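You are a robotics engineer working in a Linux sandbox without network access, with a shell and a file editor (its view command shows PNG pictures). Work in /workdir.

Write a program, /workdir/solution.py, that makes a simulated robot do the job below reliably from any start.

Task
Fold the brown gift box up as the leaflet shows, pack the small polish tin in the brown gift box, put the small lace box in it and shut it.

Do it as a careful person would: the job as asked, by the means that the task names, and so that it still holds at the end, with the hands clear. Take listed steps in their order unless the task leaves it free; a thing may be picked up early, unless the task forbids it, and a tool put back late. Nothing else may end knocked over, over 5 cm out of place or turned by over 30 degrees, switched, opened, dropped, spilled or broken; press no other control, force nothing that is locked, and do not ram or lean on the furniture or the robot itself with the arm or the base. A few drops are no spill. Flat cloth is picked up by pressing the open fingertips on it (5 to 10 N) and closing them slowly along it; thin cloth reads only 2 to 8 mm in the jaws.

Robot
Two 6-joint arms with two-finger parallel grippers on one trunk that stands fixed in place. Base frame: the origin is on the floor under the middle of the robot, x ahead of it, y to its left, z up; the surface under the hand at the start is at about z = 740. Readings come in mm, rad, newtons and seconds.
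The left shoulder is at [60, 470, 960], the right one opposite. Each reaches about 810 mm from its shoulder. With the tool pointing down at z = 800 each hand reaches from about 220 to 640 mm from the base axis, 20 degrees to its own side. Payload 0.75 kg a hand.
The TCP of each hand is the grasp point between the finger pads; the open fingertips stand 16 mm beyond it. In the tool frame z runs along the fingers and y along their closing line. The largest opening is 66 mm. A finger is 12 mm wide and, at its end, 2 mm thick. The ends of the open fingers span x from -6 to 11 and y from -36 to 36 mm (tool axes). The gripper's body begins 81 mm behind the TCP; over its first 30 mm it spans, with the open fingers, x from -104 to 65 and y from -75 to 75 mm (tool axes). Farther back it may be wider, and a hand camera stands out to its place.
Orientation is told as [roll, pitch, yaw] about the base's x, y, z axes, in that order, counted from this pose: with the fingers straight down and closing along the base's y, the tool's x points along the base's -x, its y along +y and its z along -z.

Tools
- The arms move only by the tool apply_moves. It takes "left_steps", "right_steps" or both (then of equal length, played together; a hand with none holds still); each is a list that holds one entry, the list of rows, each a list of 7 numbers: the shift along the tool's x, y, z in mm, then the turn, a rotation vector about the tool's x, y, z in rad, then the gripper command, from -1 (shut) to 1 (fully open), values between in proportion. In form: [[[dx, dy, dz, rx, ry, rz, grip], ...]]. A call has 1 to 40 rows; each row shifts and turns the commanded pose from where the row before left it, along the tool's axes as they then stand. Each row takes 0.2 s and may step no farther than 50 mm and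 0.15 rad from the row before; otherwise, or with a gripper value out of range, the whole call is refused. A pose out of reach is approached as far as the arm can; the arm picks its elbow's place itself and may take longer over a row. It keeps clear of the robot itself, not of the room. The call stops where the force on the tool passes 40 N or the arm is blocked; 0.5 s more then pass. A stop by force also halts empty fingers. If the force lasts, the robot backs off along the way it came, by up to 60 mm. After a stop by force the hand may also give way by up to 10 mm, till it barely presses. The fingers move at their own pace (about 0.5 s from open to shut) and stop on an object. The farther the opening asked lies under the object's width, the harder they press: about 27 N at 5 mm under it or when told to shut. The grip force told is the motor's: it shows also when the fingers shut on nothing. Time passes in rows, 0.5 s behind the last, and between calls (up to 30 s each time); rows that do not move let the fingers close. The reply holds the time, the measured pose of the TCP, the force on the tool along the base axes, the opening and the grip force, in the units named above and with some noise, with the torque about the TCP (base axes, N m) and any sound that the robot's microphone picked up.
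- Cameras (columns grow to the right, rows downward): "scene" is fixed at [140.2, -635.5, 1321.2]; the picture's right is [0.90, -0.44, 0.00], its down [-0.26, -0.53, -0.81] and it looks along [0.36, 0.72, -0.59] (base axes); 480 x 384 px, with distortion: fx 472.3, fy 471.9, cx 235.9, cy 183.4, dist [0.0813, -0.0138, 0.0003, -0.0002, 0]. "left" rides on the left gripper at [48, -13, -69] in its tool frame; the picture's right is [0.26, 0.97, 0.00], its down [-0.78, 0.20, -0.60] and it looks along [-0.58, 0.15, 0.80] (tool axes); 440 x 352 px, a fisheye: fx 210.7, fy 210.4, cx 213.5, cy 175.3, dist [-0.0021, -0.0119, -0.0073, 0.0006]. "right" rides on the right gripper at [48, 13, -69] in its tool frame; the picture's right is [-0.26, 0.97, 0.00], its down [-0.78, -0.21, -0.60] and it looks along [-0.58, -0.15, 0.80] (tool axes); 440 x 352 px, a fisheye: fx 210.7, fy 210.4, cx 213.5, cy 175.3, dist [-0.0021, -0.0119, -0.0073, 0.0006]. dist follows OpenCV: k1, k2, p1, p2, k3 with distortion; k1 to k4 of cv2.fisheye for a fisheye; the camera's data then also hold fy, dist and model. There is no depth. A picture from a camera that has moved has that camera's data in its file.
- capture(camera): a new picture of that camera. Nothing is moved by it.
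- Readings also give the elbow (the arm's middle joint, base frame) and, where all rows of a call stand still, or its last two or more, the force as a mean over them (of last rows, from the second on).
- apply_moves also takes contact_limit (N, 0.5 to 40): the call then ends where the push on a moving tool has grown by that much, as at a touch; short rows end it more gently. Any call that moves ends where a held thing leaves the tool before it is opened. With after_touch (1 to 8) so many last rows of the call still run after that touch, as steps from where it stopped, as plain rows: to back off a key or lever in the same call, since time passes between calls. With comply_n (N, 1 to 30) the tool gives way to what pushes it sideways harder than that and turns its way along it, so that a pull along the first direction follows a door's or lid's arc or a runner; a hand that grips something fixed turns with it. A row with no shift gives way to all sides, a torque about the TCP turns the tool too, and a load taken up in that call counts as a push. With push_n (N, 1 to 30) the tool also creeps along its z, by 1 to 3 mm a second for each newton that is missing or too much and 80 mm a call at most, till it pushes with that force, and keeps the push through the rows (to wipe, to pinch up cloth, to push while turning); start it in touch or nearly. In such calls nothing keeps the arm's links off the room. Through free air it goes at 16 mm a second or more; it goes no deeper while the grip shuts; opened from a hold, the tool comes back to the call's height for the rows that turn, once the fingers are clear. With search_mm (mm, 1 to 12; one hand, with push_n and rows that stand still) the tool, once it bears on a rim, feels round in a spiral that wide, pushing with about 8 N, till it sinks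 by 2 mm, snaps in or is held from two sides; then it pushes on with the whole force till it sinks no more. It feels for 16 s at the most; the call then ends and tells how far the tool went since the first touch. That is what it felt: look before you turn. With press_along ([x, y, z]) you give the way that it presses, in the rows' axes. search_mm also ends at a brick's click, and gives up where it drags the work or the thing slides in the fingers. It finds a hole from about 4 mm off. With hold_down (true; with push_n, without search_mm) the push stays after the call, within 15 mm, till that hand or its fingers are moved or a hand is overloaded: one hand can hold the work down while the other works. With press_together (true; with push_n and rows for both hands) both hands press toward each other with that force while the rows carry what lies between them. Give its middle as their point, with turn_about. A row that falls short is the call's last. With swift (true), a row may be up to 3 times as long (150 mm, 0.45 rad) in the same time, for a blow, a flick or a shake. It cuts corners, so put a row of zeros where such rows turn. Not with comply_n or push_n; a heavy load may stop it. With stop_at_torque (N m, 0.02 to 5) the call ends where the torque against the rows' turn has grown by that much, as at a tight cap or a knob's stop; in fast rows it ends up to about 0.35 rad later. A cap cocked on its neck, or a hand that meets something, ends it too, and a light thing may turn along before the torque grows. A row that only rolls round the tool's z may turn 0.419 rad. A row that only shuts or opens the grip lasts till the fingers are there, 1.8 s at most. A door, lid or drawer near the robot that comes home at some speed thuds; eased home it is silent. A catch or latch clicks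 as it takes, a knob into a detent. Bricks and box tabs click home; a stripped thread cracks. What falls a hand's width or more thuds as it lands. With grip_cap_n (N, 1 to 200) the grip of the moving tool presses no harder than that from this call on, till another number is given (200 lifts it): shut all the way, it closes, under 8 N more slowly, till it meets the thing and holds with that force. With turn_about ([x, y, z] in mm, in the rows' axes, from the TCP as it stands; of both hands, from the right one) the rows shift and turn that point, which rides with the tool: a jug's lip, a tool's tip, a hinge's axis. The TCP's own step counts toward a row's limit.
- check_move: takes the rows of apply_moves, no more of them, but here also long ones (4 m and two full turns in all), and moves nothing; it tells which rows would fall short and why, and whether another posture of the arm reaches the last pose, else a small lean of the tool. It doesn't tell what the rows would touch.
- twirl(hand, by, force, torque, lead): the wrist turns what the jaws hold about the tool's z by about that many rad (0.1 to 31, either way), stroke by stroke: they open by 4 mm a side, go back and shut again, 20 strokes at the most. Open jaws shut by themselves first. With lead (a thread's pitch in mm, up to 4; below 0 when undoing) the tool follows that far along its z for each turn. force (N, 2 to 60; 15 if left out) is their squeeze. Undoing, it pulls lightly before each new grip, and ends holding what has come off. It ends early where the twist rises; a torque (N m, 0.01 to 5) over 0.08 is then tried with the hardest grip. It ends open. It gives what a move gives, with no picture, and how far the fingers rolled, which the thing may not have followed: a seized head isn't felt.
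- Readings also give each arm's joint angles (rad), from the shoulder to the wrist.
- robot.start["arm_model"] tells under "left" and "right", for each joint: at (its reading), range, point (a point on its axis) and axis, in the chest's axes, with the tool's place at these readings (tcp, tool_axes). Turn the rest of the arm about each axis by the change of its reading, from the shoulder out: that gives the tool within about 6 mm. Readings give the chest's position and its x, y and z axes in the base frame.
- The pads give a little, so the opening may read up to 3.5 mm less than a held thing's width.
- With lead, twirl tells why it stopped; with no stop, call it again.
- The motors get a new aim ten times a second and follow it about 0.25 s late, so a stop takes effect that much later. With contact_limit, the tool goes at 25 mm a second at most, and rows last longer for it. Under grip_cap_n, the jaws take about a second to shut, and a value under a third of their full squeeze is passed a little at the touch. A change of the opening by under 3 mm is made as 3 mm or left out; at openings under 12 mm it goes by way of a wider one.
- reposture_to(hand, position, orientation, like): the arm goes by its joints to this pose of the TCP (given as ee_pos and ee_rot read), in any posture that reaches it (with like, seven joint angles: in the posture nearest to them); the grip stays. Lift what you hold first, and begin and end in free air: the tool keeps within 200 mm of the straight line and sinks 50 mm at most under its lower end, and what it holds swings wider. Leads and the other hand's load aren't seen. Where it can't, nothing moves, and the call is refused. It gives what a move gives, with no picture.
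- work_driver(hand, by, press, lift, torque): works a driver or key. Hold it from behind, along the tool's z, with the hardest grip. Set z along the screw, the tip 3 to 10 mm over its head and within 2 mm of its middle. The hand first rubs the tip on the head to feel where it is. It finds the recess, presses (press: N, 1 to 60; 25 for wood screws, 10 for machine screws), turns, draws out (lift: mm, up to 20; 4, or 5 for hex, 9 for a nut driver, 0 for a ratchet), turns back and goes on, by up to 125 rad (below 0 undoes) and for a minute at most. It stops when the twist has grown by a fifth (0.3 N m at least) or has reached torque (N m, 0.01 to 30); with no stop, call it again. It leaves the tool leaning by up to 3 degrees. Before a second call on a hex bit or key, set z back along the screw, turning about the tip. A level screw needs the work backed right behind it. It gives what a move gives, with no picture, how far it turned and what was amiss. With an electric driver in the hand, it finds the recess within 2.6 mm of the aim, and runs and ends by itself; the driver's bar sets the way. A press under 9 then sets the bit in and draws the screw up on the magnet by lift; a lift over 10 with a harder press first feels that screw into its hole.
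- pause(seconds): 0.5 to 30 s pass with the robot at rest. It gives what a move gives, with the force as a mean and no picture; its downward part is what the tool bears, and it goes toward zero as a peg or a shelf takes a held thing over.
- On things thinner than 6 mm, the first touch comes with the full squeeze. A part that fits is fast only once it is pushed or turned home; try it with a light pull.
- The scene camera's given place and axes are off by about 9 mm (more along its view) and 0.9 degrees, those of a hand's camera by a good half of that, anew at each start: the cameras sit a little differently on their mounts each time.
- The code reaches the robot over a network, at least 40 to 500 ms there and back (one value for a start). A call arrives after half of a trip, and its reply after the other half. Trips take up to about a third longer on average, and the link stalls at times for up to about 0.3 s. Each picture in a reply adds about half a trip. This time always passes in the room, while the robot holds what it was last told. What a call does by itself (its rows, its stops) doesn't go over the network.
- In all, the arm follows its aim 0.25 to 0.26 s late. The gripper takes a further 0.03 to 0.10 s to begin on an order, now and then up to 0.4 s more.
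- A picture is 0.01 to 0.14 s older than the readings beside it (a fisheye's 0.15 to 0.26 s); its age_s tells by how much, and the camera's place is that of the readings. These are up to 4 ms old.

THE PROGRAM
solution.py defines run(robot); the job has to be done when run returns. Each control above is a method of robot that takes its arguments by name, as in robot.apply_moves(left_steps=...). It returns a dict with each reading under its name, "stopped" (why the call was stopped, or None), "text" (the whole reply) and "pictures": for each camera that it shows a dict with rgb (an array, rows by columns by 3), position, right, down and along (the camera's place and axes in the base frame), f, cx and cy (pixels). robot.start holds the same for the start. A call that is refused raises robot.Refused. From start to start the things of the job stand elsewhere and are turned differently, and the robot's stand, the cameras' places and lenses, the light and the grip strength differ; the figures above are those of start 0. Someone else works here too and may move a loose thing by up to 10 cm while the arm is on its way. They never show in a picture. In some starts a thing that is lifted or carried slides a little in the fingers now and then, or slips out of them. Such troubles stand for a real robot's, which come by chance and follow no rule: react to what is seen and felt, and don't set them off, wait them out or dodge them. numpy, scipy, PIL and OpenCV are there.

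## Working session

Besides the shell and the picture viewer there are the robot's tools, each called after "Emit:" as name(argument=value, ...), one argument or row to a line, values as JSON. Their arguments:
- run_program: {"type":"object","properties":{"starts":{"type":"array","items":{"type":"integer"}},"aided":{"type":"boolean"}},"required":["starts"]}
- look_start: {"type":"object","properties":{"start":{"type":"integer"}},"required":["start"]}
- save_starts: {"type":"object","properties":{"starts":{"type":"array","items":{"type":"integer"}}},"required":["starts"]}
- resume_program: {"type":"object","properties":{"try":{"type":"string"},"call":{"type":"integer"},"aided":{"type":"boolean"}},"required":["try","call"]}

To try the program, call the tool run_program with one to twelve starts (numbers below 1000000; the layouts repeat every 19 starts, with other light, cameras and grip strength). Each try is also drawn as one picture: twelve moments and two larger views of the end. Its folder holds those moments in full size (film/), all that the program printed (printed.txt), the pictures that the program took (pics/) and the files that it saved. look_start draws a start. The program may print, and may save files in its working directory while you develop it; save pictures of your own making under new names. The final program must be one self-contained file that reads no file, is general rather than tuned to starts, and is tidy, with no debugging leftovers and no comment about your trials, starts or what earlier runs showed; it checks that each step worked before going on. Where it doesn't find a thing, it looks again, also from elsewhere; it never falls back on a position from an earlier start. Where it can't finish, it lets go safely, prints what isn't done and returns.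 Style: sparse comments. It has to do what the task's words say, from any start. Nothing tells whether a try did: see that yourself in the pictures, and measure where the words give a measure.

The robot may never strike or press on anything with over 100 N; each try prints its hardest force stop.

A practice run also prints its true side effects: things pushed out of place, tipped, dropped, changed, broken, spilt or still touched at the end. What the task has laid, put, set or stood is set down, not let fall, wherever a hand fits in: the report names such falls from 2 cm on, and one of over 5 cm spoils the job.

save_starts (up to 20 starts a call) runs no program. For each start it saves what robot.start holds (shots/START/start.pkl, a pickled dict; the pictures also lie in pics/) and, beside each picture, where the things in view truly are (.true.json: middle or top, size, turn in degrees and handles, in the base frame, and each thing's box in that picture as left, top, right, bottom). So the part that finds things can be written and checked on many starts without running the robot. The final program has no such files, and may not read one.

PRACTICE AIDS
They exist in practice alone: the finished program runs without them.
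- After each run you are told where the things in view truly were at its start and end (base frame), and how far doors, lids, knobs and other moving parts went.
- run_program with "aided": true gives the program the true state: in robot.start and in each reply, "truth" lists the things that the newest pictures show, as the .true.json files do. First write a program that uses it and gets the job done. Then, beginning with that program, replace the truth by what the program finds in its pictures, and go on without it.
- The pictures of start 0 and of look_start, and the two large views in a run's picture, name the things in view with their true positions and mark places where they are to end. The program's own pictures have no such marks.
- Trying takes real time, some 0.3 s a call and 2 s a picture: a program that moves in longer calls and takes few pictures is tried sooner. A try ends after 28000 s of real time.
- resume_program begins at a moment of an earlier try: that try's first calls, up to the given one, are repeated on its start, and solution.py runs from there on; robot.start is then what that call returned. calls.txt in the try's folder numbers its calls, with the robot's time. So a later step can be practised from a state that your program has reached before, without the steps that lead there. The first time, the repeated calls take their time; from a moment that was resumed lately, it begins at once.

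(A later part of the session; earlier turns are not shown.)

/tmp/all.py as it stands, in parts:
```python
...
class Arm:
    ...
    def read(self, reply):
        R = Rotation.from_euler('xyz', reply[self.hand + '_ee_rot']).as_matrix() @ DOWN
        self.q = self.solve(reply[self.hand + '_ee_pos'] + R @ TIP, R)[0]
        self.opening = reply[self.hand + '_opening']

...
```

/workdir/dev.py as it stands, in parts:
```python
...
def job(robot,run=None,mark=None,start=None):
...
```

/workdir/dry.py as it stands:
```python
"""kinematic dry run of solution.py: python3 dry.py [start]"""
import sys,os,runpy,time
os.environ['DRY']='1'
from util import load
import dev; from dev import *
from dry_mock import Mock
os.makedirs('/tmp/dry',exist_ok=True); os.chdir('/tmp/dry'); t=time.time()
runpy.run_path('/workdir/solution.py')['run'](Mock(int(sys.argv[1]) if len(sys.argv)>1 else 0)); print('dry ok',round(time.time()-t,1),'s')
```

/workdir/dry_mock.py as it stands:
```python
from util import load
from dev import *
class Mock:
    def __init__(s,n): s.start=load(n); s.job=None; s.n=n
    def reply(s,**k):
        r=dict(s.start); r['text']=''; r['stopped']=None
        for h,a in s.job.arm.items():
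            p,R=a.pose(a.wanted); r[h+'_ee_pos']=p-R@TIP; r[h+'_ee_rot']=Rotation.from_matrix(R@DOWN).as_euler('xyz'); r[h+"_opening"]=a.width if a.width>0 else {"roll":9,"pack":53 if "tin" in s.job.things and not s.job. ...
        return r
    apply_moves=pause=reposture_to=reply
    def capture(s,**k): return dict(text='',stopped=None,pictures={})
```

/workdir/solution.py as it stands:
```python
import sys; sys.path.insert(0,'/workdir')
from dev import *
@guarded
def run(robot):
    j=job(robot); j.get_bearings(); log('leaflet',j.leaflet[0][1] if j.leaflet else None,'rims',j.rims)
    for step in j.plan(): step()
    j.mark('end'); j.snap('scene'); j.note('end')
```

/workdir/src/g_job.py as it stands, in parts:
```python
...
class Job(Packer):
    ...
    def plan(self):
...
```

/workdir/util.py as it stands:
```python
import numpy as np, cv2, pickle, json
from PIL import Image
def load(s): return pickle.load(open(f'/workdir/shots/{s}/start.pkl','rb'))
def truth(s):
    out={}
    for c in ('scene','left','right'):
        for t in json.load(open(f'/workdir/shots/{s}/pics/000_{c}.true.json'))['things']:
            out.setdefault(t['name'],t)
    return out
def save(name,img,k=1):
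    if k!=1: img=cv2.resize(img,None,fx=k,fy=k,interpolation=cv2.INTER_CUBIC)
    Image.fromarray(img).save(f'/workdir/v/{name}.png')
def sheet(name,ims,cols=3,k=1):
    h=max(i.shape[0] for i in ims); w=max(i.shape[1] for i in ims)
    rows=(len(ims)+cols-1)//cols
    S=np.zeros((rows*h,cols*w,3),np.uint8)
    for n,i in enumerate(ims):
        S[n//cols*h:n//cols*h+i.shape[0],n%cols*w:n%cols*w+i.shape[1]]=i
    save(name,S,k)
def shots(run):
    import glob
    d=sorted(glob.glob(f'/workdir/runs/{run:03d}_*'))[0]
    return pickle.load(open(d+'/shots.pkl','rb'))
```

```bash
cd /workdir
python3 - <<'EOF'
s=open('util.py').read()
i=s.index('def shots')
s=s[:i]+'''def shots(run,start=None):
    import glob
    d=sorted(glob.glob(f'/workdir/runs/{run:03d}_start{"*" if start is None else start}'))[0]
    out=[]
    with open(d+'/shots.pkl','rb') as f:
        while True:
            try: x=pickle.load(f)
            except EOFError: return out
            out+=x if isinstance(x,list) else [x]
'''
open('util.py','w').write(s)
EOF
for s in 1 2 3 5 13; do echo "--- $s"; python3 dry.py $s 2>&1 | grep -E "shift|TIGHT|Error|Trouble|Blocked|dry|line" | tr '\n' ';'; echo; done
```

```text
--- 1
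16 shift right [435. -20. 135.] 3.7 | ;95 shift left [420.  20. 197.] 0.1 | ;170 shift left [400.  90. 195.] 0.0 | ;210 shift left [415.  60. 145.] 0.0 | ;dry ok 15.9 s;
--- 2
16 shift right [435. -20. 135.] 2.3 | ;93 shift left [420.  20. 197.] 0.1 | ;168 shift left [400.  90. 195.] 0.0 | ;208 shift left [415.  60. 145.] 0.0 | ;dry ok 15.6 s;
--- 3
16 shift right [435. -20. 135.] 2.7 | ;94 shift left [420.  20. 197.] 0.1 | ;169 shift left [400.  90. 195.] 0.0 | ;209 shift left [415.  60. 145.] 0.0 | ;dry ok 15.3 s;
--- 5
16 shift right [435. -20. 135.] 2.3 | ;94 shift left [420.  20. 197.] 0.1 | ;169 shift left [400.  90. 195.] 0.0 | ;209 shift left [415.  60. 145.] 0.0 | ;dry ok 15.7 s;
--- 13
16 shift right [435. -20. 135.] 2.3 | ;94 shift left [420.  20. 197.] 0.1 | ;169 shift left [400.  90. 195.] 0.0 | ;209 shift left [415.  60. 145.] 0.0 | ;dry ok 15.4 s;
```

Emit:
run_program(
  starts=[0,1,2,3,5,13],
  aided=true,
)

```text
start 0: the program ran to its end; ended at 879 s after 250 calls; force stops 1, the hardest at 40 N; side effects: none; picture: runs/055_start0/film.png
truly, at the start (base frame, mm): brown gift box middle [395.0, 29.0, 741.0], turned 175.0 degrees; small polish tin middle [316.0, 283.0, 749.0], turned -86.0 degrees; brown gift box inside top [395.0, 28.0, 743.0], turned 175.0 degrees; small lace box middle [538.0, 285.0, 749.0], turned -131.0 degrees; shoe cream jar middle [378.0, 455.0, 766.0], turned -85.0 degrees; shoe cream jar middle [463.0, 455.0, 766.0], turned -100.0 degrees; brown gift box right back ear middle [277.0, -50.0, 741.0], turned to 0.0 degrees (shut 90.0, open 0.0); brown gift box right side middle [285.0, 40.0, 741.0], turned to 0.0 degrees (shut 90.0, open 0.0); shoe cream jar middle [548.0, 455.0, 766.0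], turned -70.0 degrees; brown gift box back wall middle [387.0, -61.0, 741.0], turned to -0.0 degrees (shut 90.0, open 0.0); brown gift box right lid wing middle [279.0, -140.0, 741.0], turned to 0.0 degrees (shut 90.0, open 0.0); foot rest middle [403.0, 540.0, 753.0], turned 0.0 degrees; brown gift box lid middle [379.0, -146.0, 741.0], turned to -0.0 degrees (shut 90.0, open 0.0); brown gift box right front ear middle [293.0, 132.0, 741.0], turned to -0.0 degrees (shut 90.0, open 0.0); brown gift box inner wall middle [408.0, 174.0, 741.0], turned to -0.0 degrees (shut 90.0, open 0.0); thumb nut middle [528.0, 540.0, 747.0], turned 0.0 degrees
truly, at the end (base frame, mm): brown gift box middle [433.0, -46.0, 742.0], turned -180.0 degrees; small polish tin middle [316.0, 283.0, 749.0], turned -86.0 degrees; brown gift box inside top [433.0, -48.0, 743.0], turned -180.0 degrees; small lace box middle [538.0, 285.0, 749.0], turned -131.0 degrees; brown gift box inner wall middle [432.0, 32.0, 803.0], turned to 25.7 degrees (shut 90.0, open 0.0); brown gift box wall top middle [432.0, 49.0, 783.0], turned to 54.4 degrees (shut 90.0, open 0.0); brown gift box right back ear middle [374.0, -108.0, 765.0], turned to 92.3 degrees (shut 90.0, open 0.0); brown gift box left back ear middle [493.0, -108.0, 766.0], turned to 91.4 degrees (shut 90.0, open 0.0); brown gift box left front ear middle [490.0, 18.0, 766.0], turned to 89.4 degrees (shut 90.0, open 0.0); brown gift box right side middle [346.0, -46.0, 766.0], turned to 90.5 degrees (shut 90.0, open 0.0); brown gift box front wall middle [432.0, 36.0, 761.0], turned to 52.1 degrees (shut 90.0, open 0.0); brown gift box left side middle [520.0, -45.0, 766.0], turned to 88.2 degrees (shut 90.0, open 0.0); brown gift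 box back wall middle [433.0, -137.0, 742.0], turned to -0.0 degrees (shut 90.0, open 0.0); brown gift box right front ear middle [375.0, 17.0, 765.0], turned to 89.5 degrees (shut 90.0, open 0.0); brown gift box lid middle [434.0, -219.0, 760.0], turned to 17.1 degrees (shut 90.0, open 0.0); brown gift box right lid wing middle [334.0, -223.0, 760.0], turned to 0.0 degrees (shut 90.0, open 0.0)
truly, parts that move: brown gift box right back ear turns from 90 (shut) to 0 (open) degrees: 0 at the start, -69.7 to 155.1 on the way, 92.3 at the end; brown gift box right side turns from 90 (shut) to 0 (open) degrees: 0 at the start, 0 to 158 on the way, 90.5 at the end; brown gift box back wall turns from 90 (shut) to 0 (open) degrees: -0 at the start, -1.7 to 0.7 on the way, -0 at the end; brown gift box right lid wing turns from 90 (shut) to 0 (open) degrees: 0 at the start, 0 to 0.1 on the way, 0 at the end; brown gift box lid turns from 90 (shut) to 0 (open) degrees: -0 at the start, -0 to 53 on the way, 17.1 at the end; brown gift box right front ear turns from 90 (shut) to 0 (open) degrees: -0 at the start, -69.8 to 155.9 on the way, 89.5 at the end; brown gift box inner wall turns from 90 (shut) to 0 (open) degrees: -0 at the start, -0 to 54.7 on the way, 25.7 at the end; brown gift box front wall turns from 90 (shut) to 0 (open) degrees: -0 at the start, -0 to 90.7 on the way, 52.1 at the end
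roll: move cut short: stopped in row 10 (left hand): the force on the tool passed its limit at 40 N (the readings are from after the stop); the commanded pose is now the measured one
roll: move cut short: stopped in row 36 (left hand): the held thing left the tool; the commanded pose is now the measured one

start 1: the program ran to its end; ended at 1214 s after 352 calls; force stops 2, the hardest at 51 N; side effects: none; picture: runs/055_start1/film.png
truly, at the start (base frame, mm): brown gift box middle [440.0, -14.0, 741.0], turned -165.0 degrees; small polish tin middle [387.0, 274.0, 749.0], turned -74.0 degrees; brown gift box inside top [441.0, -15.0, 743.0], turned -165.0 degrees; small lace box middle [590.0, 243.0, 749.0], turned -89.0 degrees; shoe cream jar middle [428.0, 405.0, 766.0], turned -85.0 degrees; shoe cream jar middle [513.0, 405.0, 766.0], turned -100.0 degrees; brown gift box right side middle [333.0, -43.0, 741.0], turned to 0.0 degrees (shut 90.0, open 0.0); brown gift box right back ear middle [358.0, -130.0, 741.0], turned to 0.0 degrees (shut 90.0, open 0.0); foot rest middle [453.0, 490.0, 753.0], turned 0.0 degrees; brown gift box right front ear middle [309.0, 46.0, 741.0], turned to -0.0 degrees (shut 90.0, open 0.0); brown gift box inner wall middle [401.0, 126.0, 741.0], turned to 0.0 degrees (shut 90.0, open 0.0); shoe cream jar middle [598.0, 405.0, 766.0], turned -70.0 degrees; brown gift box right lid wing middle [392.0, -213.0, 741.0], turned to 0.0 degrees (shut 90.0, open 0.0); brown gift box wall top middle [409.0, 100.0, 741.0], turned to -0.0 degrees (shut 90.0, open 0.0); brown gift box back wall middle [464.0, -101.0, 741.0], turned to -0.0 degrees (shut 90.0, open 0.0); brown gift box front wall middle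 [416.0, 74.0, 741.0], turned to -0.0 degrees (shut 90.0, open 0.0)
truly, at the end (base frame, mm): brown gift box middle [403.0, 48.0, 742.0], turned -164.0 degrees; small polish tin middle [387.0, 274.0, 749.0], turned -74.0 degrees; brown gift box inside top [404.0, 47.0, 743.0], turned -164.0 degrees; small lace box middle [590.0, 243.0, 749.0], turned -89.0 degrees; brown gift box inner wall middle [382.0, 121.0, 801.0], turned to 32.1 degrees (shut 90.0, open 0.0); brown gift box wall top middle [376.0, 139.0, 783.0], turned to 56.3 degrees (shut 90.0, open 0.0); brown gift box right lid wing middle [357.0, -149.0, 762.0], turned to 0.1 degrees (shut 90.0, open 0.0); brown gift box right front ear middle [331.0, 93.0, 765.0], turned to 89.2 degrees (shut 90.0, open 0.0); brown gift box front wall middle [380.0, 126.0, 761.0], turned to 52.0 degrees (shut 90.0, open 0.0); brown gift box right back ear middle [364.0, -28.0, 765.0], turned to 92.9 degrees (shut 90.0, open 0.0); brown gift box right side middle [321.0, 24.0, 766.0], turned to 91.6 degrees (shut 90.0, open 0.0); brown gift box lid flap middle [474.0, -189.0, 792.0], turned to 14.6 degrees (shut 90.0, open 0.0); brown gift box left front ear middle [440.0, 125.0, 765.0], turned to 89.2 degrees (shut 90.0, open 0.0); brown gift box lid middle [452.0, -118.0, 762.0], turned to 19.0 degrees (shut 90.0, open 0.0); brown gift box back wall middle [429.0, -39.0, 742.0], turned to -0.0 degrees (shut 90.0, open 0.0); brown gift box left side middle [486.0, 73.0, 766.0], turned to 91.6 degrees (shut 90.0, open 0.0)
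truly, parts that move: brown gift box right side turns from 90 (shut) to 0 (open) degrees: 0 at the start, 0 to 160 on the way, 91.6 at the end; brown gift box right back ear turns from 90 (shut) to 0 (open) degrees: 0 at the start, -75.9 to 156.1 on the way, 92.9 at the end; brown gift box right front ear turns from 90 (shut) to 0 (open) degrees: -0 at the start, -75.9 to 155.6 on the way, 89.2 at the end; brown gift box inner wall turns from 90 (shut) to 0 (open) degrees: 0 at the start, 0 to 60 on the way, 32.1 at the end; brown gift box right lid wing turns from 90 (shut) to 0 (open) degrees: 0 at the start, 0 to 0.1 on the way, 0.1 at the end; brown gift box wall top turns from 90 (shut) to 0 (open) degrees: -0 at the start, -0 to 97.8 on the way, 56.3 at the end; brown gift box back wall turns from 90 (shut) to 0 (open) degrees: -0 at the start, -1.6 to 0.6 on the way, -0 at the end; brown gift box front wall turns from 90 (shut) to 0 (open) degrees: -0 at the start, -0.1 to 90.8 on the way, 52 at the end
roll: move cut short: stopped in row 36 (left hand): the held thing left the tool; the commanded pose is now the measured one
roll: move cut short: stopped in row 1 (left hand): the force on the tool passed its limit at 40 N (the readings are from after the stop); the commanded pose is now the measured one
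roll: the double wall is not between the fingers
roll: move cut short: stopped in row 1 (left hand): the force on the tool passed its limit at 51 N (the readings are from after the stop); the commanded pose is now the measured one

start 2: the program ran to its end; ended at 857 s after 250 calls; force stops 2, the hardest at 40 N; side effects: care box is still touched; care box inner is still touched; picture: runs/055_start2/film.png
truly, at the start (base frame, mm): brown gift box middle [456.0, 42.0, 741.0], turned 150.0 degrees; small polish tin middle [344.0, 313.0, 749.0], turned -52.0 degrees; brown gift box inside top [456.0, 40.0, 743.0], turned 150.0 degrees; small lace box middle [524.0, 301.0, 749.0], turned -67.0 degrees; shoe cream jar middle [378.0, 455.0, 766.0], turned -85.0 degrees; shoe cream jar middle [463.0, 455.0, 766.0], turned -100.0 degrees; shoe cream jar middle [548.0, 455.0, 766.0], turned -70.0 degrees; foot rest middle [403.0, 540.0, 753.0], turned 0.0 degrees; brown gift box right front ear middle [408.0, 177.0, 741.0], turned to -0.0 degrees (shut 90.0, open 0.0); thumb nut middle [528.0, 540.0, 747.0], turned 0.0 degrees; brown gift box inner wall middle [530.0, 167.0, 741.0], turned to -0.0 degrees (shut 90.0, open 0.0); brown gift box wall top middle [516.0, 144.0, 741.0], turned to -0.0 degrees (shut 90.0, open 0.0); brown gift box right side middle [361.0, 98.0, 741.0], turned to 0.0 degrees (shut 90.0, open 0.0); brown gift box front wall middle [502.0, 120.0, 741.0], turned to -0.0 degrees (shut 90.0, open 0.0); thumb nut middle [588.0, 540.0, 747.0], turned 0.0 degrees; top rail middle [463.0, 630.0, 751.0], turned 0.0 degrees
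truly, at the end (base frame, mm): brown gift box middle [429.0, 9.0, 771.0], turned -166.0 degrees; small polish tin middle [344.0, 313.0, 749.0], turned -52.0 degrees; brown gift box inside top [429.0, 7.0, 772.0], turned -166.0 degrees; small lace box middle [524.0, 301.0, 749.0], turned -67.0 degrees; brown gift box inner wall middle [413.0, 73.0, 877.0], turned to 6.0 degrees (shut 90.0, open 0.0); brown gift box wall top middle [412.0, 74.0, 850.0], turned to 4.9 degrees (shut 90.0, open 0.0); brown gift box right side middle [347.0, -22.0, 793.0], turned to 89.4 degrees (shut 90.0, open 0.0); brown gift box right front ear middle [362.0, 40.0, 819.0], turned to 92.5 degrees (shut 90.0, open 0.0); brown gift box right back ear middle [387.0, -70.0, 767.0], turned to 92.3 degrees (shut 90.0, open 0.0); brown gift box front wall middle [413.0, 71.0, 823.0], turned to 58.2 degrees (shut 90.0, open 0.0); brown gift box back wall middle [449.0, -73.0, 742.0], turned to 22.5 degrees (shut 90.0, open 0.0); brown gift box left front ear middle [474.0, 68.0, 820.0], turned to 93.4 degrees (shut 90.0, open 0.0); brown gift box left back ear middle [504.0, -42.0, 767.0], turned to 87.9 degrees (shut 90.0, open 0.0); brown gift box left side middle [516.0, 21.0, 793.0], turned to 88.0 degrees (shut 90.0, open 0.0); brown gift box lid middle [470.0, -153.0, 759.0], turned to 18.3 degrees (shut 90.0, open 0.0); brown gift box right lid wing middle [374.0, -180.0, 759.0], turned to 0.1 degrees (shut 90.0, open 0.0)
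truly, parts that move: brown gift box right front ear turns from 90 (shut) to 0 (open) degrees: -0 at the start, -69.9 to 154.6 on the way, 92.5 at the end; brown gift box inner wall turns from 90 (shut) to 0 (open) degrees: -0 at the start, -0 to 8.2 on the way, 6 at the end; brown gift box wall top turns from 90 (shut) to 0 (open) degrees: -0 at the start, -0 to 12.3 on the way, 4.9 at the end; brown gift box right side turns from 90 (shut) to 0 (open) degrees: 0 at the start, 0 to 158.1 on the way, 89.4 at the end; brown gift box front wall turns from 90 (shut) to 0 (open) degrees: -0 at the start, -0 to 90.7 on the way, 58.2 at the end; brown gift box left front ear turns from 90 (shut) to 0 (open) degrees: -0 at the start, -52.2 to 156.1 on the way, 93.4 at the end; brown gift box left side turns from 90 (shut) to 0 (open) degrees: 0 at the start, 0 to 152.7 on the way, 88 at the end; brown gift box back wall turns from 90 (shut) to 0 (open) degrees: -0 at the start, -1.7 to 22.9 on the way, 22.5 at the end
roll: move cut short: stopped in row 10 (left hand): the force on the tool passed its limit at 40 N (the readings are from after the stop); the commanded pose is now the measured one
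roll: move cut short: stopped in row 11 (left hand): the force on the tool passed its limit at 40 N (the readings are from after the stop); the commanded pose is now the measured one

start 3: the program ran to its end; ended at 945 s after 267 calls; force stops 1, the hardest at 40 N; side effects: none; picture: runs/055_start3/film.png
truly, at the start (base frame, mm): brown gift box middle [388.0, 60.0, 741.0], turned -166.0 degrees; small polish tin middle [363.0, 293.0, 749.0], turned -92.0 degrees; brown gift box inside top [389.0, 58.0, 743.0], turned -166.0 degrees; small lace box middle [485.0, 304.0, 749.0], turned -83.0 degrees; brown gift box back wall middle [410.0, -28.0, 741.0], turned to -0.0 degrees (shut 90.0, open 0.0); brown gift box right side middle [281.0, 34.0, 741.0], turned to 0.0 degrees (shut 90.0, open 0.0); brown gift box right back ear middle [302.0, -54.0, 741.0], turned to 0.0 degrees (shut 90.0, open 0.0); brown gift box lid middle [430.0, -111.0, 741.0], turned to -0.0 degrees (shut 90.0, open 0.0); brown gift box front wall middle [367.0, 148.0, 741.0], turned to -0.0 degrees (shut 90.0, open 0.0); brown gift box right lid wing middle [334.0, -137.0, 741.0], turned to 0.0 degrees (shut 90.0, open 0.0); brown gift box right front ear middle [259.0, 124.0, 741.0], turned to -0.0 degrees (shut 90.0, open 0.0); brown gift box left side middle [496.0, 86.0, 741.0], turned to 0.0 degrees (shut 90.0, open 0.0); brown gift box left back ear middle [517.0, -2.0, 741.0], turned to 0.0 degrees (shut 90.0, open 0.0); brown gift box wall top middle [361.0, 175.0, 741.0], turned to -0.0 degrees (shut 90.0, open 0.0); brown gift box inner wall middle [354.0, 201.0, 741.0], turned to 0.0 degrees (shut 90.0, open 0.0); brown gift box left lid wing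 middle [528.0, -91.0, 741.0], turned to 0.0 degrees (shut 90.0, open 0.0)
truly, at the end (base frame, mm): brown gift box middle [431.0, -27.0, 742.0], turned -178.0 degrees; small polish tin middle [363.0, 293.0, 749.0], turned -92.0 degrees; brown gift box inside top [431.0, -28.0, 743.0], turned -178.0 degrees; small lace box middle [485.0, 304.0, 749.0], turned -83.0 degrees; brown gift box left front ear middle [486.0, 39.0, 765.0], turned to 89.6 degrees (shut 90.0, open 0.0); brown gift box front wall middle [429.0, 40.0, 766.0], turned to 89.5 degrees (shut 90.0, open 0.0); brown gift box inner wall middle [429.0, 33.0, 767.0], turned to 98.9 degrees (shut 90.0, open 0.0); brown gift box wall top middle [429.0, 37.0, 790.0], turned to 80.1 degrees (shut 90.0, open 0.0); brown gift box left side middle [517.0, -24.0, 766.0], turned to 90.4 degrees (shut 90.0, open 0.0); brown gift box right front ear middle [372.0, 35.0, 765.0], turned to 89.6 degrees (shut 90.0, open 0.0); brown gift box left back ear middle [492.0, -87.0, 765.0], turned to 91.1 degrees (shut 90.0, open 0.0); brown gift box right side middle [345.0, -29.0, 766.0], turned to 90.6 degrees (shut 90.0, open 0.0); brown gift box right back ear middle [374.0, -91.0, 765.0], turned to 92.1 degrees (shut 90.0, open 0.0); brown gift box back wall middle [434.0, -117.0, 742.0], turned to -0.1 degrees (shut 90.0, open 0.0); brown gift box lid middle [437.0, -200.0, 761.0], turned to 18.1 degrees (shut 90.0, open 0.0); brown gift box left lid wing middle [537.0, -199.0, 762.0], turned to 0.0 degrees (shut 90.0, open 0.0)
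truly, parts that move: brown gift box back wall turns from 90 (shut) to 0 (open) degrees: -0 at the start, -1.7 to 0.5 on the way, -0.1 at the end; brown gift box right side turns from 90 (shut) to 0 (open) degrees: 0 at the start, 0 to 159.1 on the way, 90.6 at the end; brown gift box right back ear turns from 90 (shut) to 0 (open) degrees: 0 at the start, -73.2 to 154.7 on the way, 92.1 at the end; brown gift box lid turns from 90 (shut) to 0 (open) degrees: -0 at the start, -0 to 54.5 on the way, 18.1 at the end; brown gift box front wall turns from 90 (shut) to 0 (open) degrees: -0 at the start, -0 to 90.8 on the way, 89.5 at the end; brown gift box right lid wing turns from 90 (shut) to 0 (open) degrees: 0 at the start, 0 to 0.1 on the way, 0.1 at the end; brown gift box right front ear turns from 90 (shut) to 0 (open) degrees: -0 at the start, -73.2 to 156.7 on the way, 89.6 at the end; brown gift box left side turns from 90 (shut) to 0 (open) degrees: 0 at the start, 0 to 158.3 on the way, 90.4 at the end
roll: move cut short: stopped in row 9 (left hand): the force on the tool passed its limit at 40 N (the readings are from after the stop); the commanded pose is now the measured one
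roll: move cut short: out of reach

start 5: the program ran to its end; ended at 946 s after 280 calls; force stops 2, the hardest at 40 N; side effects: care box is still touched; care box inner is still touched; picture: runs/055_start5/film.png
truly, at the start (base frame, mm): brown gift box middle [435.0, 24.0, 741.0], turned -176.0 degrees; small polish tin middle [440.0, 277.0, 749.0], turned -92.0 degrees; brown gift box inside top [435.0, 22.0, 743.0], turned -176.0 degrees; small lace box middle [554.0, 217.0, 749.0], turned -96.0 degrees; brown gift box right back ear middle [331.0, -74.0, 741.0], turned to 0.0 degrees (shut 90.0, open 0.0); brown gift box right lid wing middle [348.0, -162.0, 741.0], turned to 0.0 degrees (shut 90.0, open 0.0); brown gift box back wall middle [441.0, -67.0, 741.0], turned to -0.0 degrees (shut 90.0, open 0.0); brown gift box right side middle [324.0, 16.0, 741.0], turned to -0.0 degrees (shut 90.0, open 0.0); brown gift box inner wall middle [424.0, 169.0, 741.0], turned to -0.0 degrees (shut 90.0, open 0.0); brown gift box lid middle [447.0, -152.0, 741.0], turned to -0.0 degrees (shut 90.0, open 0.0); brown gift box wall top middle [426.0, 142.0, 741.0], turned to -0.0 degrees (shut 90.0, open 0.0); shoe cream jar middle [428.0, 455.0, 766.0], turned -85.0 degrees; brown gift box front wall middle [428.0, 114.0, 741.0], turned to -0.0 degrees (shut 90.0, open 0.0); brown gift box right front ear middle [318.0, 108.0, 741.0], turned to -0.0 degrees (shut 90.0, open 0.0); brown gift box lid flap middle [453.0, -233.0, 741.0], turned to 0.0 degrees (shut 90.0, open 0.0); shoe cream jar middle [513.0, 455.0, 766.0], turned -100.0 degrees
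truly, at the end (base frame, mm): brown gift box middle [428.0, 12.0, 772.0], turned -167.0 degrees; small polish tin middle [440.0, 277.0, 749.0], turned -92.0 degrees; brown gift box inside top [428.0, 10.0, 773.0], turned -167.0 degrees; small lace box middle [554.0, 217.0, 749.0], turned -96.0 degrees; brown gift box inner wall middle [412.0, 75.0, 879.0], turned to 5.6 degrees (shut 90.0, open 0.0); brown gift box wall top middle [412.0, 76.0, 852.0], turned to 4.5 degrees (shut 90.0, open 0.0); brown gift box right side middle [346.0, -17.0, 793.0], turned to 91.9 degrees (shut 90.0, open 0.0); brown gift box right back ear middle [385.0, -65.0, 766.0], turned to 92.6 degrees (shut 90.0, open 0.0); brown gift box right front ear middle [362.0, 44.0, 819.0], turned to 94.2 degrees (shut 90.0, open 0.0); brown gift box back wall middle [447.0, -70.0, 743.0], turned to 24.5 degrees (shut 90.0, open 0.0); brown gift box front wall middle [413.0, 73.0, 825.0], turned to 57.9 degrees (shut 90.0, open 0.0); brown gift box left front ear middle [473.0, 69.0, 822.0], turned to 93.0 degrees (shut 90.0, open 0.0); brown gift box left back ear middle [502.0, -40.0, 769.0], turned to 91.2 degrees (shut 90.0, open 0.0); brown gift box left side middle [515.0, 22.0, 796.0], turned to 88.2 degrees (shut 90.0, open 0.0); brown gift box lid middle [465.0, -150.0, 762.0], turned to 19.4 degrees (shut 90.0, open 0.0); brown gift box right lid wing middle [368.0, -175.0, 762.0], turned to 0.0 degrees (shut 90.0, open 0.0)
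truly, parts that move: brown gift box right back ear turns from 90 (shut) to 0 (open) degrees: 0 at the start, -69.2 to 155.7 on the way, 92.6 at the end; brown gift box right lid wing turns from 90 (shut) to 0 (open) degrees: 0 at the start, 0 to 0 on the way, 0 at the end; brown gift box back wall turns from 90 (shut) to 0 (open) degrees: -0 at the start, -1.7 to 24.7 on the way, 24.5 at the end; brown gift box right side turns from 90 (shut) to 0 (open) degrees: -0 at the start, -0 to 157.9 on the way, 91.9 at the end; brown gift box inner wall turns from 90 (shut) to 0 (open) degrees: -0 at the start, -0 to 9.4 on the way, 5.6 at the end; brown gift box lid turns from 90 (shut) to 0 (open) degrees: -0 at the start, -0 to 54.1 on the way, 19.4 at the end; brown gift box wall top turns from 90 (shut) to 0 (open) degrees: -0 at the start, -0 to 14.1 on the way, 4.5 at the end; brown gift box front wall turns from 90 (shut) to 0 (open) degrees: -0 at the start, -0.2 to 90.7 on the way, 57.9 at the end
roll: move cut short: stopped in row 12 (left hand): the force on the tool passed its limit at 40 N (the readings are from after the stop); the commanded pose is now the measured one
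roll: move cut short: stopped in row 11 (left hand): the force on the tool passed its limit at 40 N (the readings are from after the stop); the commanded pose is now the measured one

start 13: the program ran to its end; ended at 983 s after 273 calls; force stops 1, the hardest at 40 N; side effects: none; picture: runs/055_start13/film.png
truly, at the start (base frame, mm): brown gift box middle [486.0, 26.0, 741.0], turned -179.0 degrees; small polish tin middle [333.0, 327.0, 749.0], turned -91.0 degrees; brown gift box inside top [486.0, 25.0, 743.0], turned -179.0 degrees; small lace box middle [501.0, 317.0, 749.0], turned -102.0 degrees; brown gift box right back ear middle [377.0, -65.0, 741.0], turned to 0.0 degrees (shut 90.0, open 0.0); brown gift box right side middle [376.0, 25.0, 741.0], turned to 0.0 degrees (shut 90.0, open 0.0); shoe cream jar middle [463.0, 455.0, 766.0], turned -100.0 degrees; shoe cream jar middle [378.0, 455.0, 766.0], turned -85.0 degrees; brown gift box right lid wing middle [388.0, -154.0, 741.0], turned to 0.0 degrees (shut 90.0, open 0.0); brown gift box back wall middle [487.0, -64.0, 741.0], turned to -0.0 degrees (shut 90.0, open 0.0); shoe cream jar middle [548.0, 455.0, 766.0], turned -70.0 degrees; brown gift box right front ear middle [375.0, 118.0, 741.0], turned to -0.0 degrees (shut 90.0, open 0.0); brown gift box lid middle [488.0, -150.0, 741.0], turned to -0.0 degrees (shut 90.0, open 0.0); foot rest middle [403.0, 540.0, 753.0], turned 0.0 degrees; brown gift box front wall middle [485.0, 117.0, 741.0], turned to -0.0 degrees (shut 90.0, open 0.0); thumb nut middle [528.0, 540.0, 747.0], turned 0.0 degrees
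truly, at the end (base frame, mm): brown gift box middle [425.0, -28.0, 742.0], turned -177.0 degrees; small polish tin middle [333.0, 327.0, 749.0], turned -91.0 degrees; brown gift box inside top [425.0, -30.0, 743.0], turned -177.0 degrees; small lace box middle [501.0, 317.0, 749.0], turned -102.0 degrees; brown gift box inner wall middle [420.0, 54.0, 807.0], turned to 13.2 degrees (shut 90.0, open 0.0); brown gift box right back ear middle [369.0, -94.0, 765.0], turned to 91.9 degrees (shut 90.0, open 0.0); brown gift box left back ear middle [488.0, -88.0, 766.0], turned to 89.5 degrees (shut 90.0, open 0.0); brown gift box wall top middle [419.0, 67.0, 783.0], turned to 54.0 degrees (shut 90.0, open 0.0); brown gift box back wall middle [430.0, -119.0, 741.0], turned to -0.0 degrees (shut 90.0, open 0.0); brown gift box left front ear middle [479.0, 38.0, 766.0], turned to 91.0 degrees (shut 90.0, open 0.0); brown gift box right side middle [339.0, -33.0, 766.0], turned to 90.6 degrees (shut 90.0, open 0.0); brown gift box left side middle [512.0, -23.0, 766.0], turned to 89.3 degrees (shut 90.0, open 0.0); brown gift box front wall middle [420.0, 53.0, 761.0], turned to 52.0 degrees (shut 90.0, open 0.0); brown gift box right front ear middle [364.0, 30.0, 765.0], turned to 92.1 degrees (shut 90.0, open 0.0); brown gift box lid middle [435.0, -201.0, 761.0], turned to 18.1 degrees (shut 90.0, open 0.0); brown gift box right lid wing middle [336.0, -210.0, 762.0], turned to 0.1 degrees (shut 90.0, open 0.0)
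truly, parts that move: brown gift box right back ear turns from 90 (shut) to 0 (open) degrees: 0 at the start, -68.9 to 154.4 on the way, 91.9 at the end; brown gift box right side turns from 90 (shut) to 0 (open) degrees: 0 at the start, 0 to 157.8 on the way, 90.6 at the end; brown gift box right lid wing turns from 90 (shut) to 0 (open) degrees: 0 at the start, 0 to 0.1 on the way, 0.1 at the end; brown gift box back wall turns from 90 (shut) to 0 (open) degrees: -0 at the start, -1.9 to 0.9 on the way, -0 at the end; brown gift box right front ear turns from 90 (shut) to 0 (open) degrees: -0 at the start, -68.9 to 156.5 on the way, 92.1 at the end; brown gift box lid turns from 90 (shut) to 0 (open) degrees: -0 at the start, -0 to 53.9 on the way, 18.1 at the end; brown gift box front wall turns from 90 (shut) to 0 (open) degrees: -0 at the start, -0 to 90.7 on the way, 52 at the end; brown gift box wall top turns from 90 (shut) to 0 (open) degrees: -0 at the start, -0 to 98.3 on the way, 54 at the end
roll: move cut short: stopped in row 10 (left hand): the force on the tool passed its limit at 40 N (the readings are from after the stop); the commanded pose is now the measured one
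roll: move cut short: stopped in row 32 (left hand): the held thing left the tool; the commanded pose is now the measured one
```

```bash
cd /workdir && cat runs/055_start0/log.txt | cut -c1-230
```

```text
39 calibrated 15 (array([ 0.7,  0.1,  0.3, -2. , -1.3,  3.2]), array([-7.6,  3.6,  2.3])) (array([-0.1,  0.1, -0.2,  0. , -0.1, -0.1]), array([-4.5,  1.8,  2.1])) | x=395 y=29 yaw=175
39 locate lace box [538.7 288.3 740. ] [0.9, 0.92, 0.94] | #15 true [538. 285. 749.] yaw -131.0
39 locate tin [319.7 286.3 740. ] [0.16, 0.29, 0.63] | #15 true [316. 283. 749.] yaw -86.0
41 locate tin [319.7 285.3 740. ] [0.18, 0.6, 0.9] | #16 true [316. 283. 749.] yaw -86.0
leaflet [722.  -8. 746.] rims [(array([-1.,  0.,  0.]), np.float64(-251.7977329818355)), (array([-0., -1.,  0.]), np.float64(273.51353440877926))]
== raising the lid call 41 t=0 cpu=34
41 raising the lid right 0.7 | 
51 top Le[ 1 -4 -2] | y=32 lid=53 lf=5
57 fit 2 () 0.93 1570 762.0 | #18 d(1 1 -0.0)  | lid=18 lf=1
== folding the left side call 57 t=0 cpu=35
57 shift right [435. -20. 135.] 2.2 | 
66 fit 2 () 0.94 1520 772.0 | #20 d(1 1 -0.2) lf:1/10 | x=438 y=-21 yaw=135 lf=10
66 folding the left side right 1.8 | 
70 fit 1 () 0.94 522 267.0 | #21 d(1 1 -0.1) lf:1/10 | rock=10 lid=12
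79 held Le[ 6 -1 -2] Re[ 0 -1  5] | x=433 y=-17 rock=0 lid=16 lf=1 ls=26
85 top Le[ 6 -1 -2] Re[-5 -1  9] | ls=142 lfe=-15 lbe=-15
93 fit 2 () 0.91 1937 780.0 | #23 d(0 1 0.1) lf:1/10 | lf=10 ls=88
== folding the right side call 93 t=0 cpu=42
93 folding the right side left 1.7 | 
97 fit 1 () 0.92 1136 528.0 | #24 d(0 2 -0.1) lf:2/10 | rock=10 lid=12
106 held Le[ 2  0 -4] | y=-20 rock=0 lid=15 lf=2 rs=20 rlw=-3
112 top Le[0 1 8] | y=-22 rs=148 rfe=-28 rbe=-28
120 fit 2 () 0.84 2382 784.0 | #26 d(0 1 0.1) lf:2/10 | lf=10 rs=94 rfe=-39 rbe=-39 rlw=0
== folding the right front ear call 120 t=0 cpu=50
120 folding the right front ear left 1.1 | 
127 top | lf=2 rs=86 rfe=155
135 fit 2 () 0.83 2333 762.0 | #28 d(-0 2 0.2) lf:2/10 rlw:-4/0 | lf=10 rfe=93
== folding the left back ear call 135 t=0 cpu=53
135 folding the left back ear right 1.0 | 
142 top Le[ 3  0 -2] | lf=2 rlw=-4 lbe=153
150 fit 2 () 0.79 2387 746.0 | #30 d(-0 2 0.2) lf:3/10 rlw:-4/0 | lf=10 rlw=0 lbe=92
== folding the left front ear call 150 t=0 cpu=56
150 shift left [420.  20. 197.] 0.1 | 
159 fit 2 () 0.79 2437 635.0 | #32 d(1 1 0.0) lf:4/10 rlw:-4/0 | x=419 y=21 yaw=197
159 folding the left front ear left 1.0 Re[ 1  2 -3] | 
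166 top Re[ 4 -1  0] | lf=4 lfe=154
174 fit 2 () 0.77 2457 665.0 | #34 d(1 1 0.1) lf:5/10 rlw:-4/0 | lf=10 lfe=92
== folding the right back ear call 174 t=0 cpu=59
174 folding the right back ear right 1.1 | 
181 top Le[ 2 -4 -2] | lf=5 rs=87 rbe=154
189 fit 2 () 0.80 2510 696.0 | #36 d(1 1 0.0) lf:6/10 | lf=10 rbe=93
== folding the front wall call 189 t=0 cpu=62
189 folding the front wall left 1.3 | 
193 fit 1 () 0.71 1206 226.0 | #37 d(-0 2 0.0) lf:6/10 | rock=10 lid=12 lfe=94
200 held Re[ 3  2 -1] | y=14 rock=0 fw=19 wt=8 iw=7 lid=16 lf=6 lfe=92
203 top Re[ 4  2 -1] | fw=80
211 fit 2 () 0.77 2933 671.0 | #39 d(0 1 0.1) iw:-4/1 | fw=43 wt=1 iw=1 lf=10
== rolling the inner wall over call 211 t=0 cpu=68
211 rolling the inner wall over left 2.7 | 
219 up Le[ 0 -3 -5] Re[3 3 0] | fw=78 wt=4 lf=7
220 over Le[-4 -4  6] Re[2 7 0] | x=421 y=9 yaw=193 fw=91 wt=12 iw=9
221 TROUBLE move cut short: stopped in row 10 (left hand): the force on the tool passed its limit at 40 N (the readings are from after the stop); the commanded pose is now the measured one | x=430 y=-2 yaw=187 wt=8 iw=7
230 fit 2 () 0.73 2795 658.0 | #41 d(0 1 0.1) iw:-5/1 | x=434 y=-19 yaw=183 fw=50 wt=1 iw=1 lf=10
236 fit 4 () 0.74 5564 1347.0 | #43 d(1 1 -0.0) iw:-7/1 | 
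236 rolling the inner wall over left 4.3 Le[4 1 0] | 
244 up Re[4 2 0] | fw=80 lf=7
245 over Le[-2  0  4] Re[4 2 0] | fw=91 wt=22 iw=13
246 TROUBLE move cut short: stopped in row 36 (left hand): the held thing left the tool; the commanded pose is now the measured one | wt=98 iw=55 rs=90 ls=90
Traceback (most recent call last):
  File "/tmp/all.py", line 1322, in roll
    self.move({hand: [w for w in way[-6:] for _ in range(2)]}, 3)
    ~~~~~~~~~^^^^^^^^^^^^^^^^^^^^^^^^^^^^^^^^^^^^^^^^^^^^^^^^^^^^
  File "/tmp/all.py", line 347, in move
    reply = self.send({h: way + way[-1:] * rest for h, way in dense.items()}, **options)
  File "/workdir/dev.py", line 51, in send
    r=Top.send(s,rows,**k)
  File "/tmp/all.py", line 321, in send
    raise Trouble('move cut short: ' + str(reply['stopped'] or 'out of reach'))
dev.Trouble: move cut short: stopped in row 36 (left hand): the held thing left the tool; the commanded pose is now the measured one

During handling of the above exception, another exception occurred:

Traceback (most recent call last):
  File "/tmp/all.py", line 443, in anchor
    self.heard(self.robot.reposture_to(hand=hand, position=list(map(float, p - R @ TIP)),
               ~~~~~~~~~~~~~~~~~~~~~~~^^^^^^^^^^^^^^^^^^^^^^^^^^^^^^^^^^^^^^^^^^^^^^^^^^^
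  File "/workdir/dev.py", line 28, in f
    r=getattr(s.r,k)(**kw); s.n+=1; s.last=r
Refused: it found no way there; nothing moved
```

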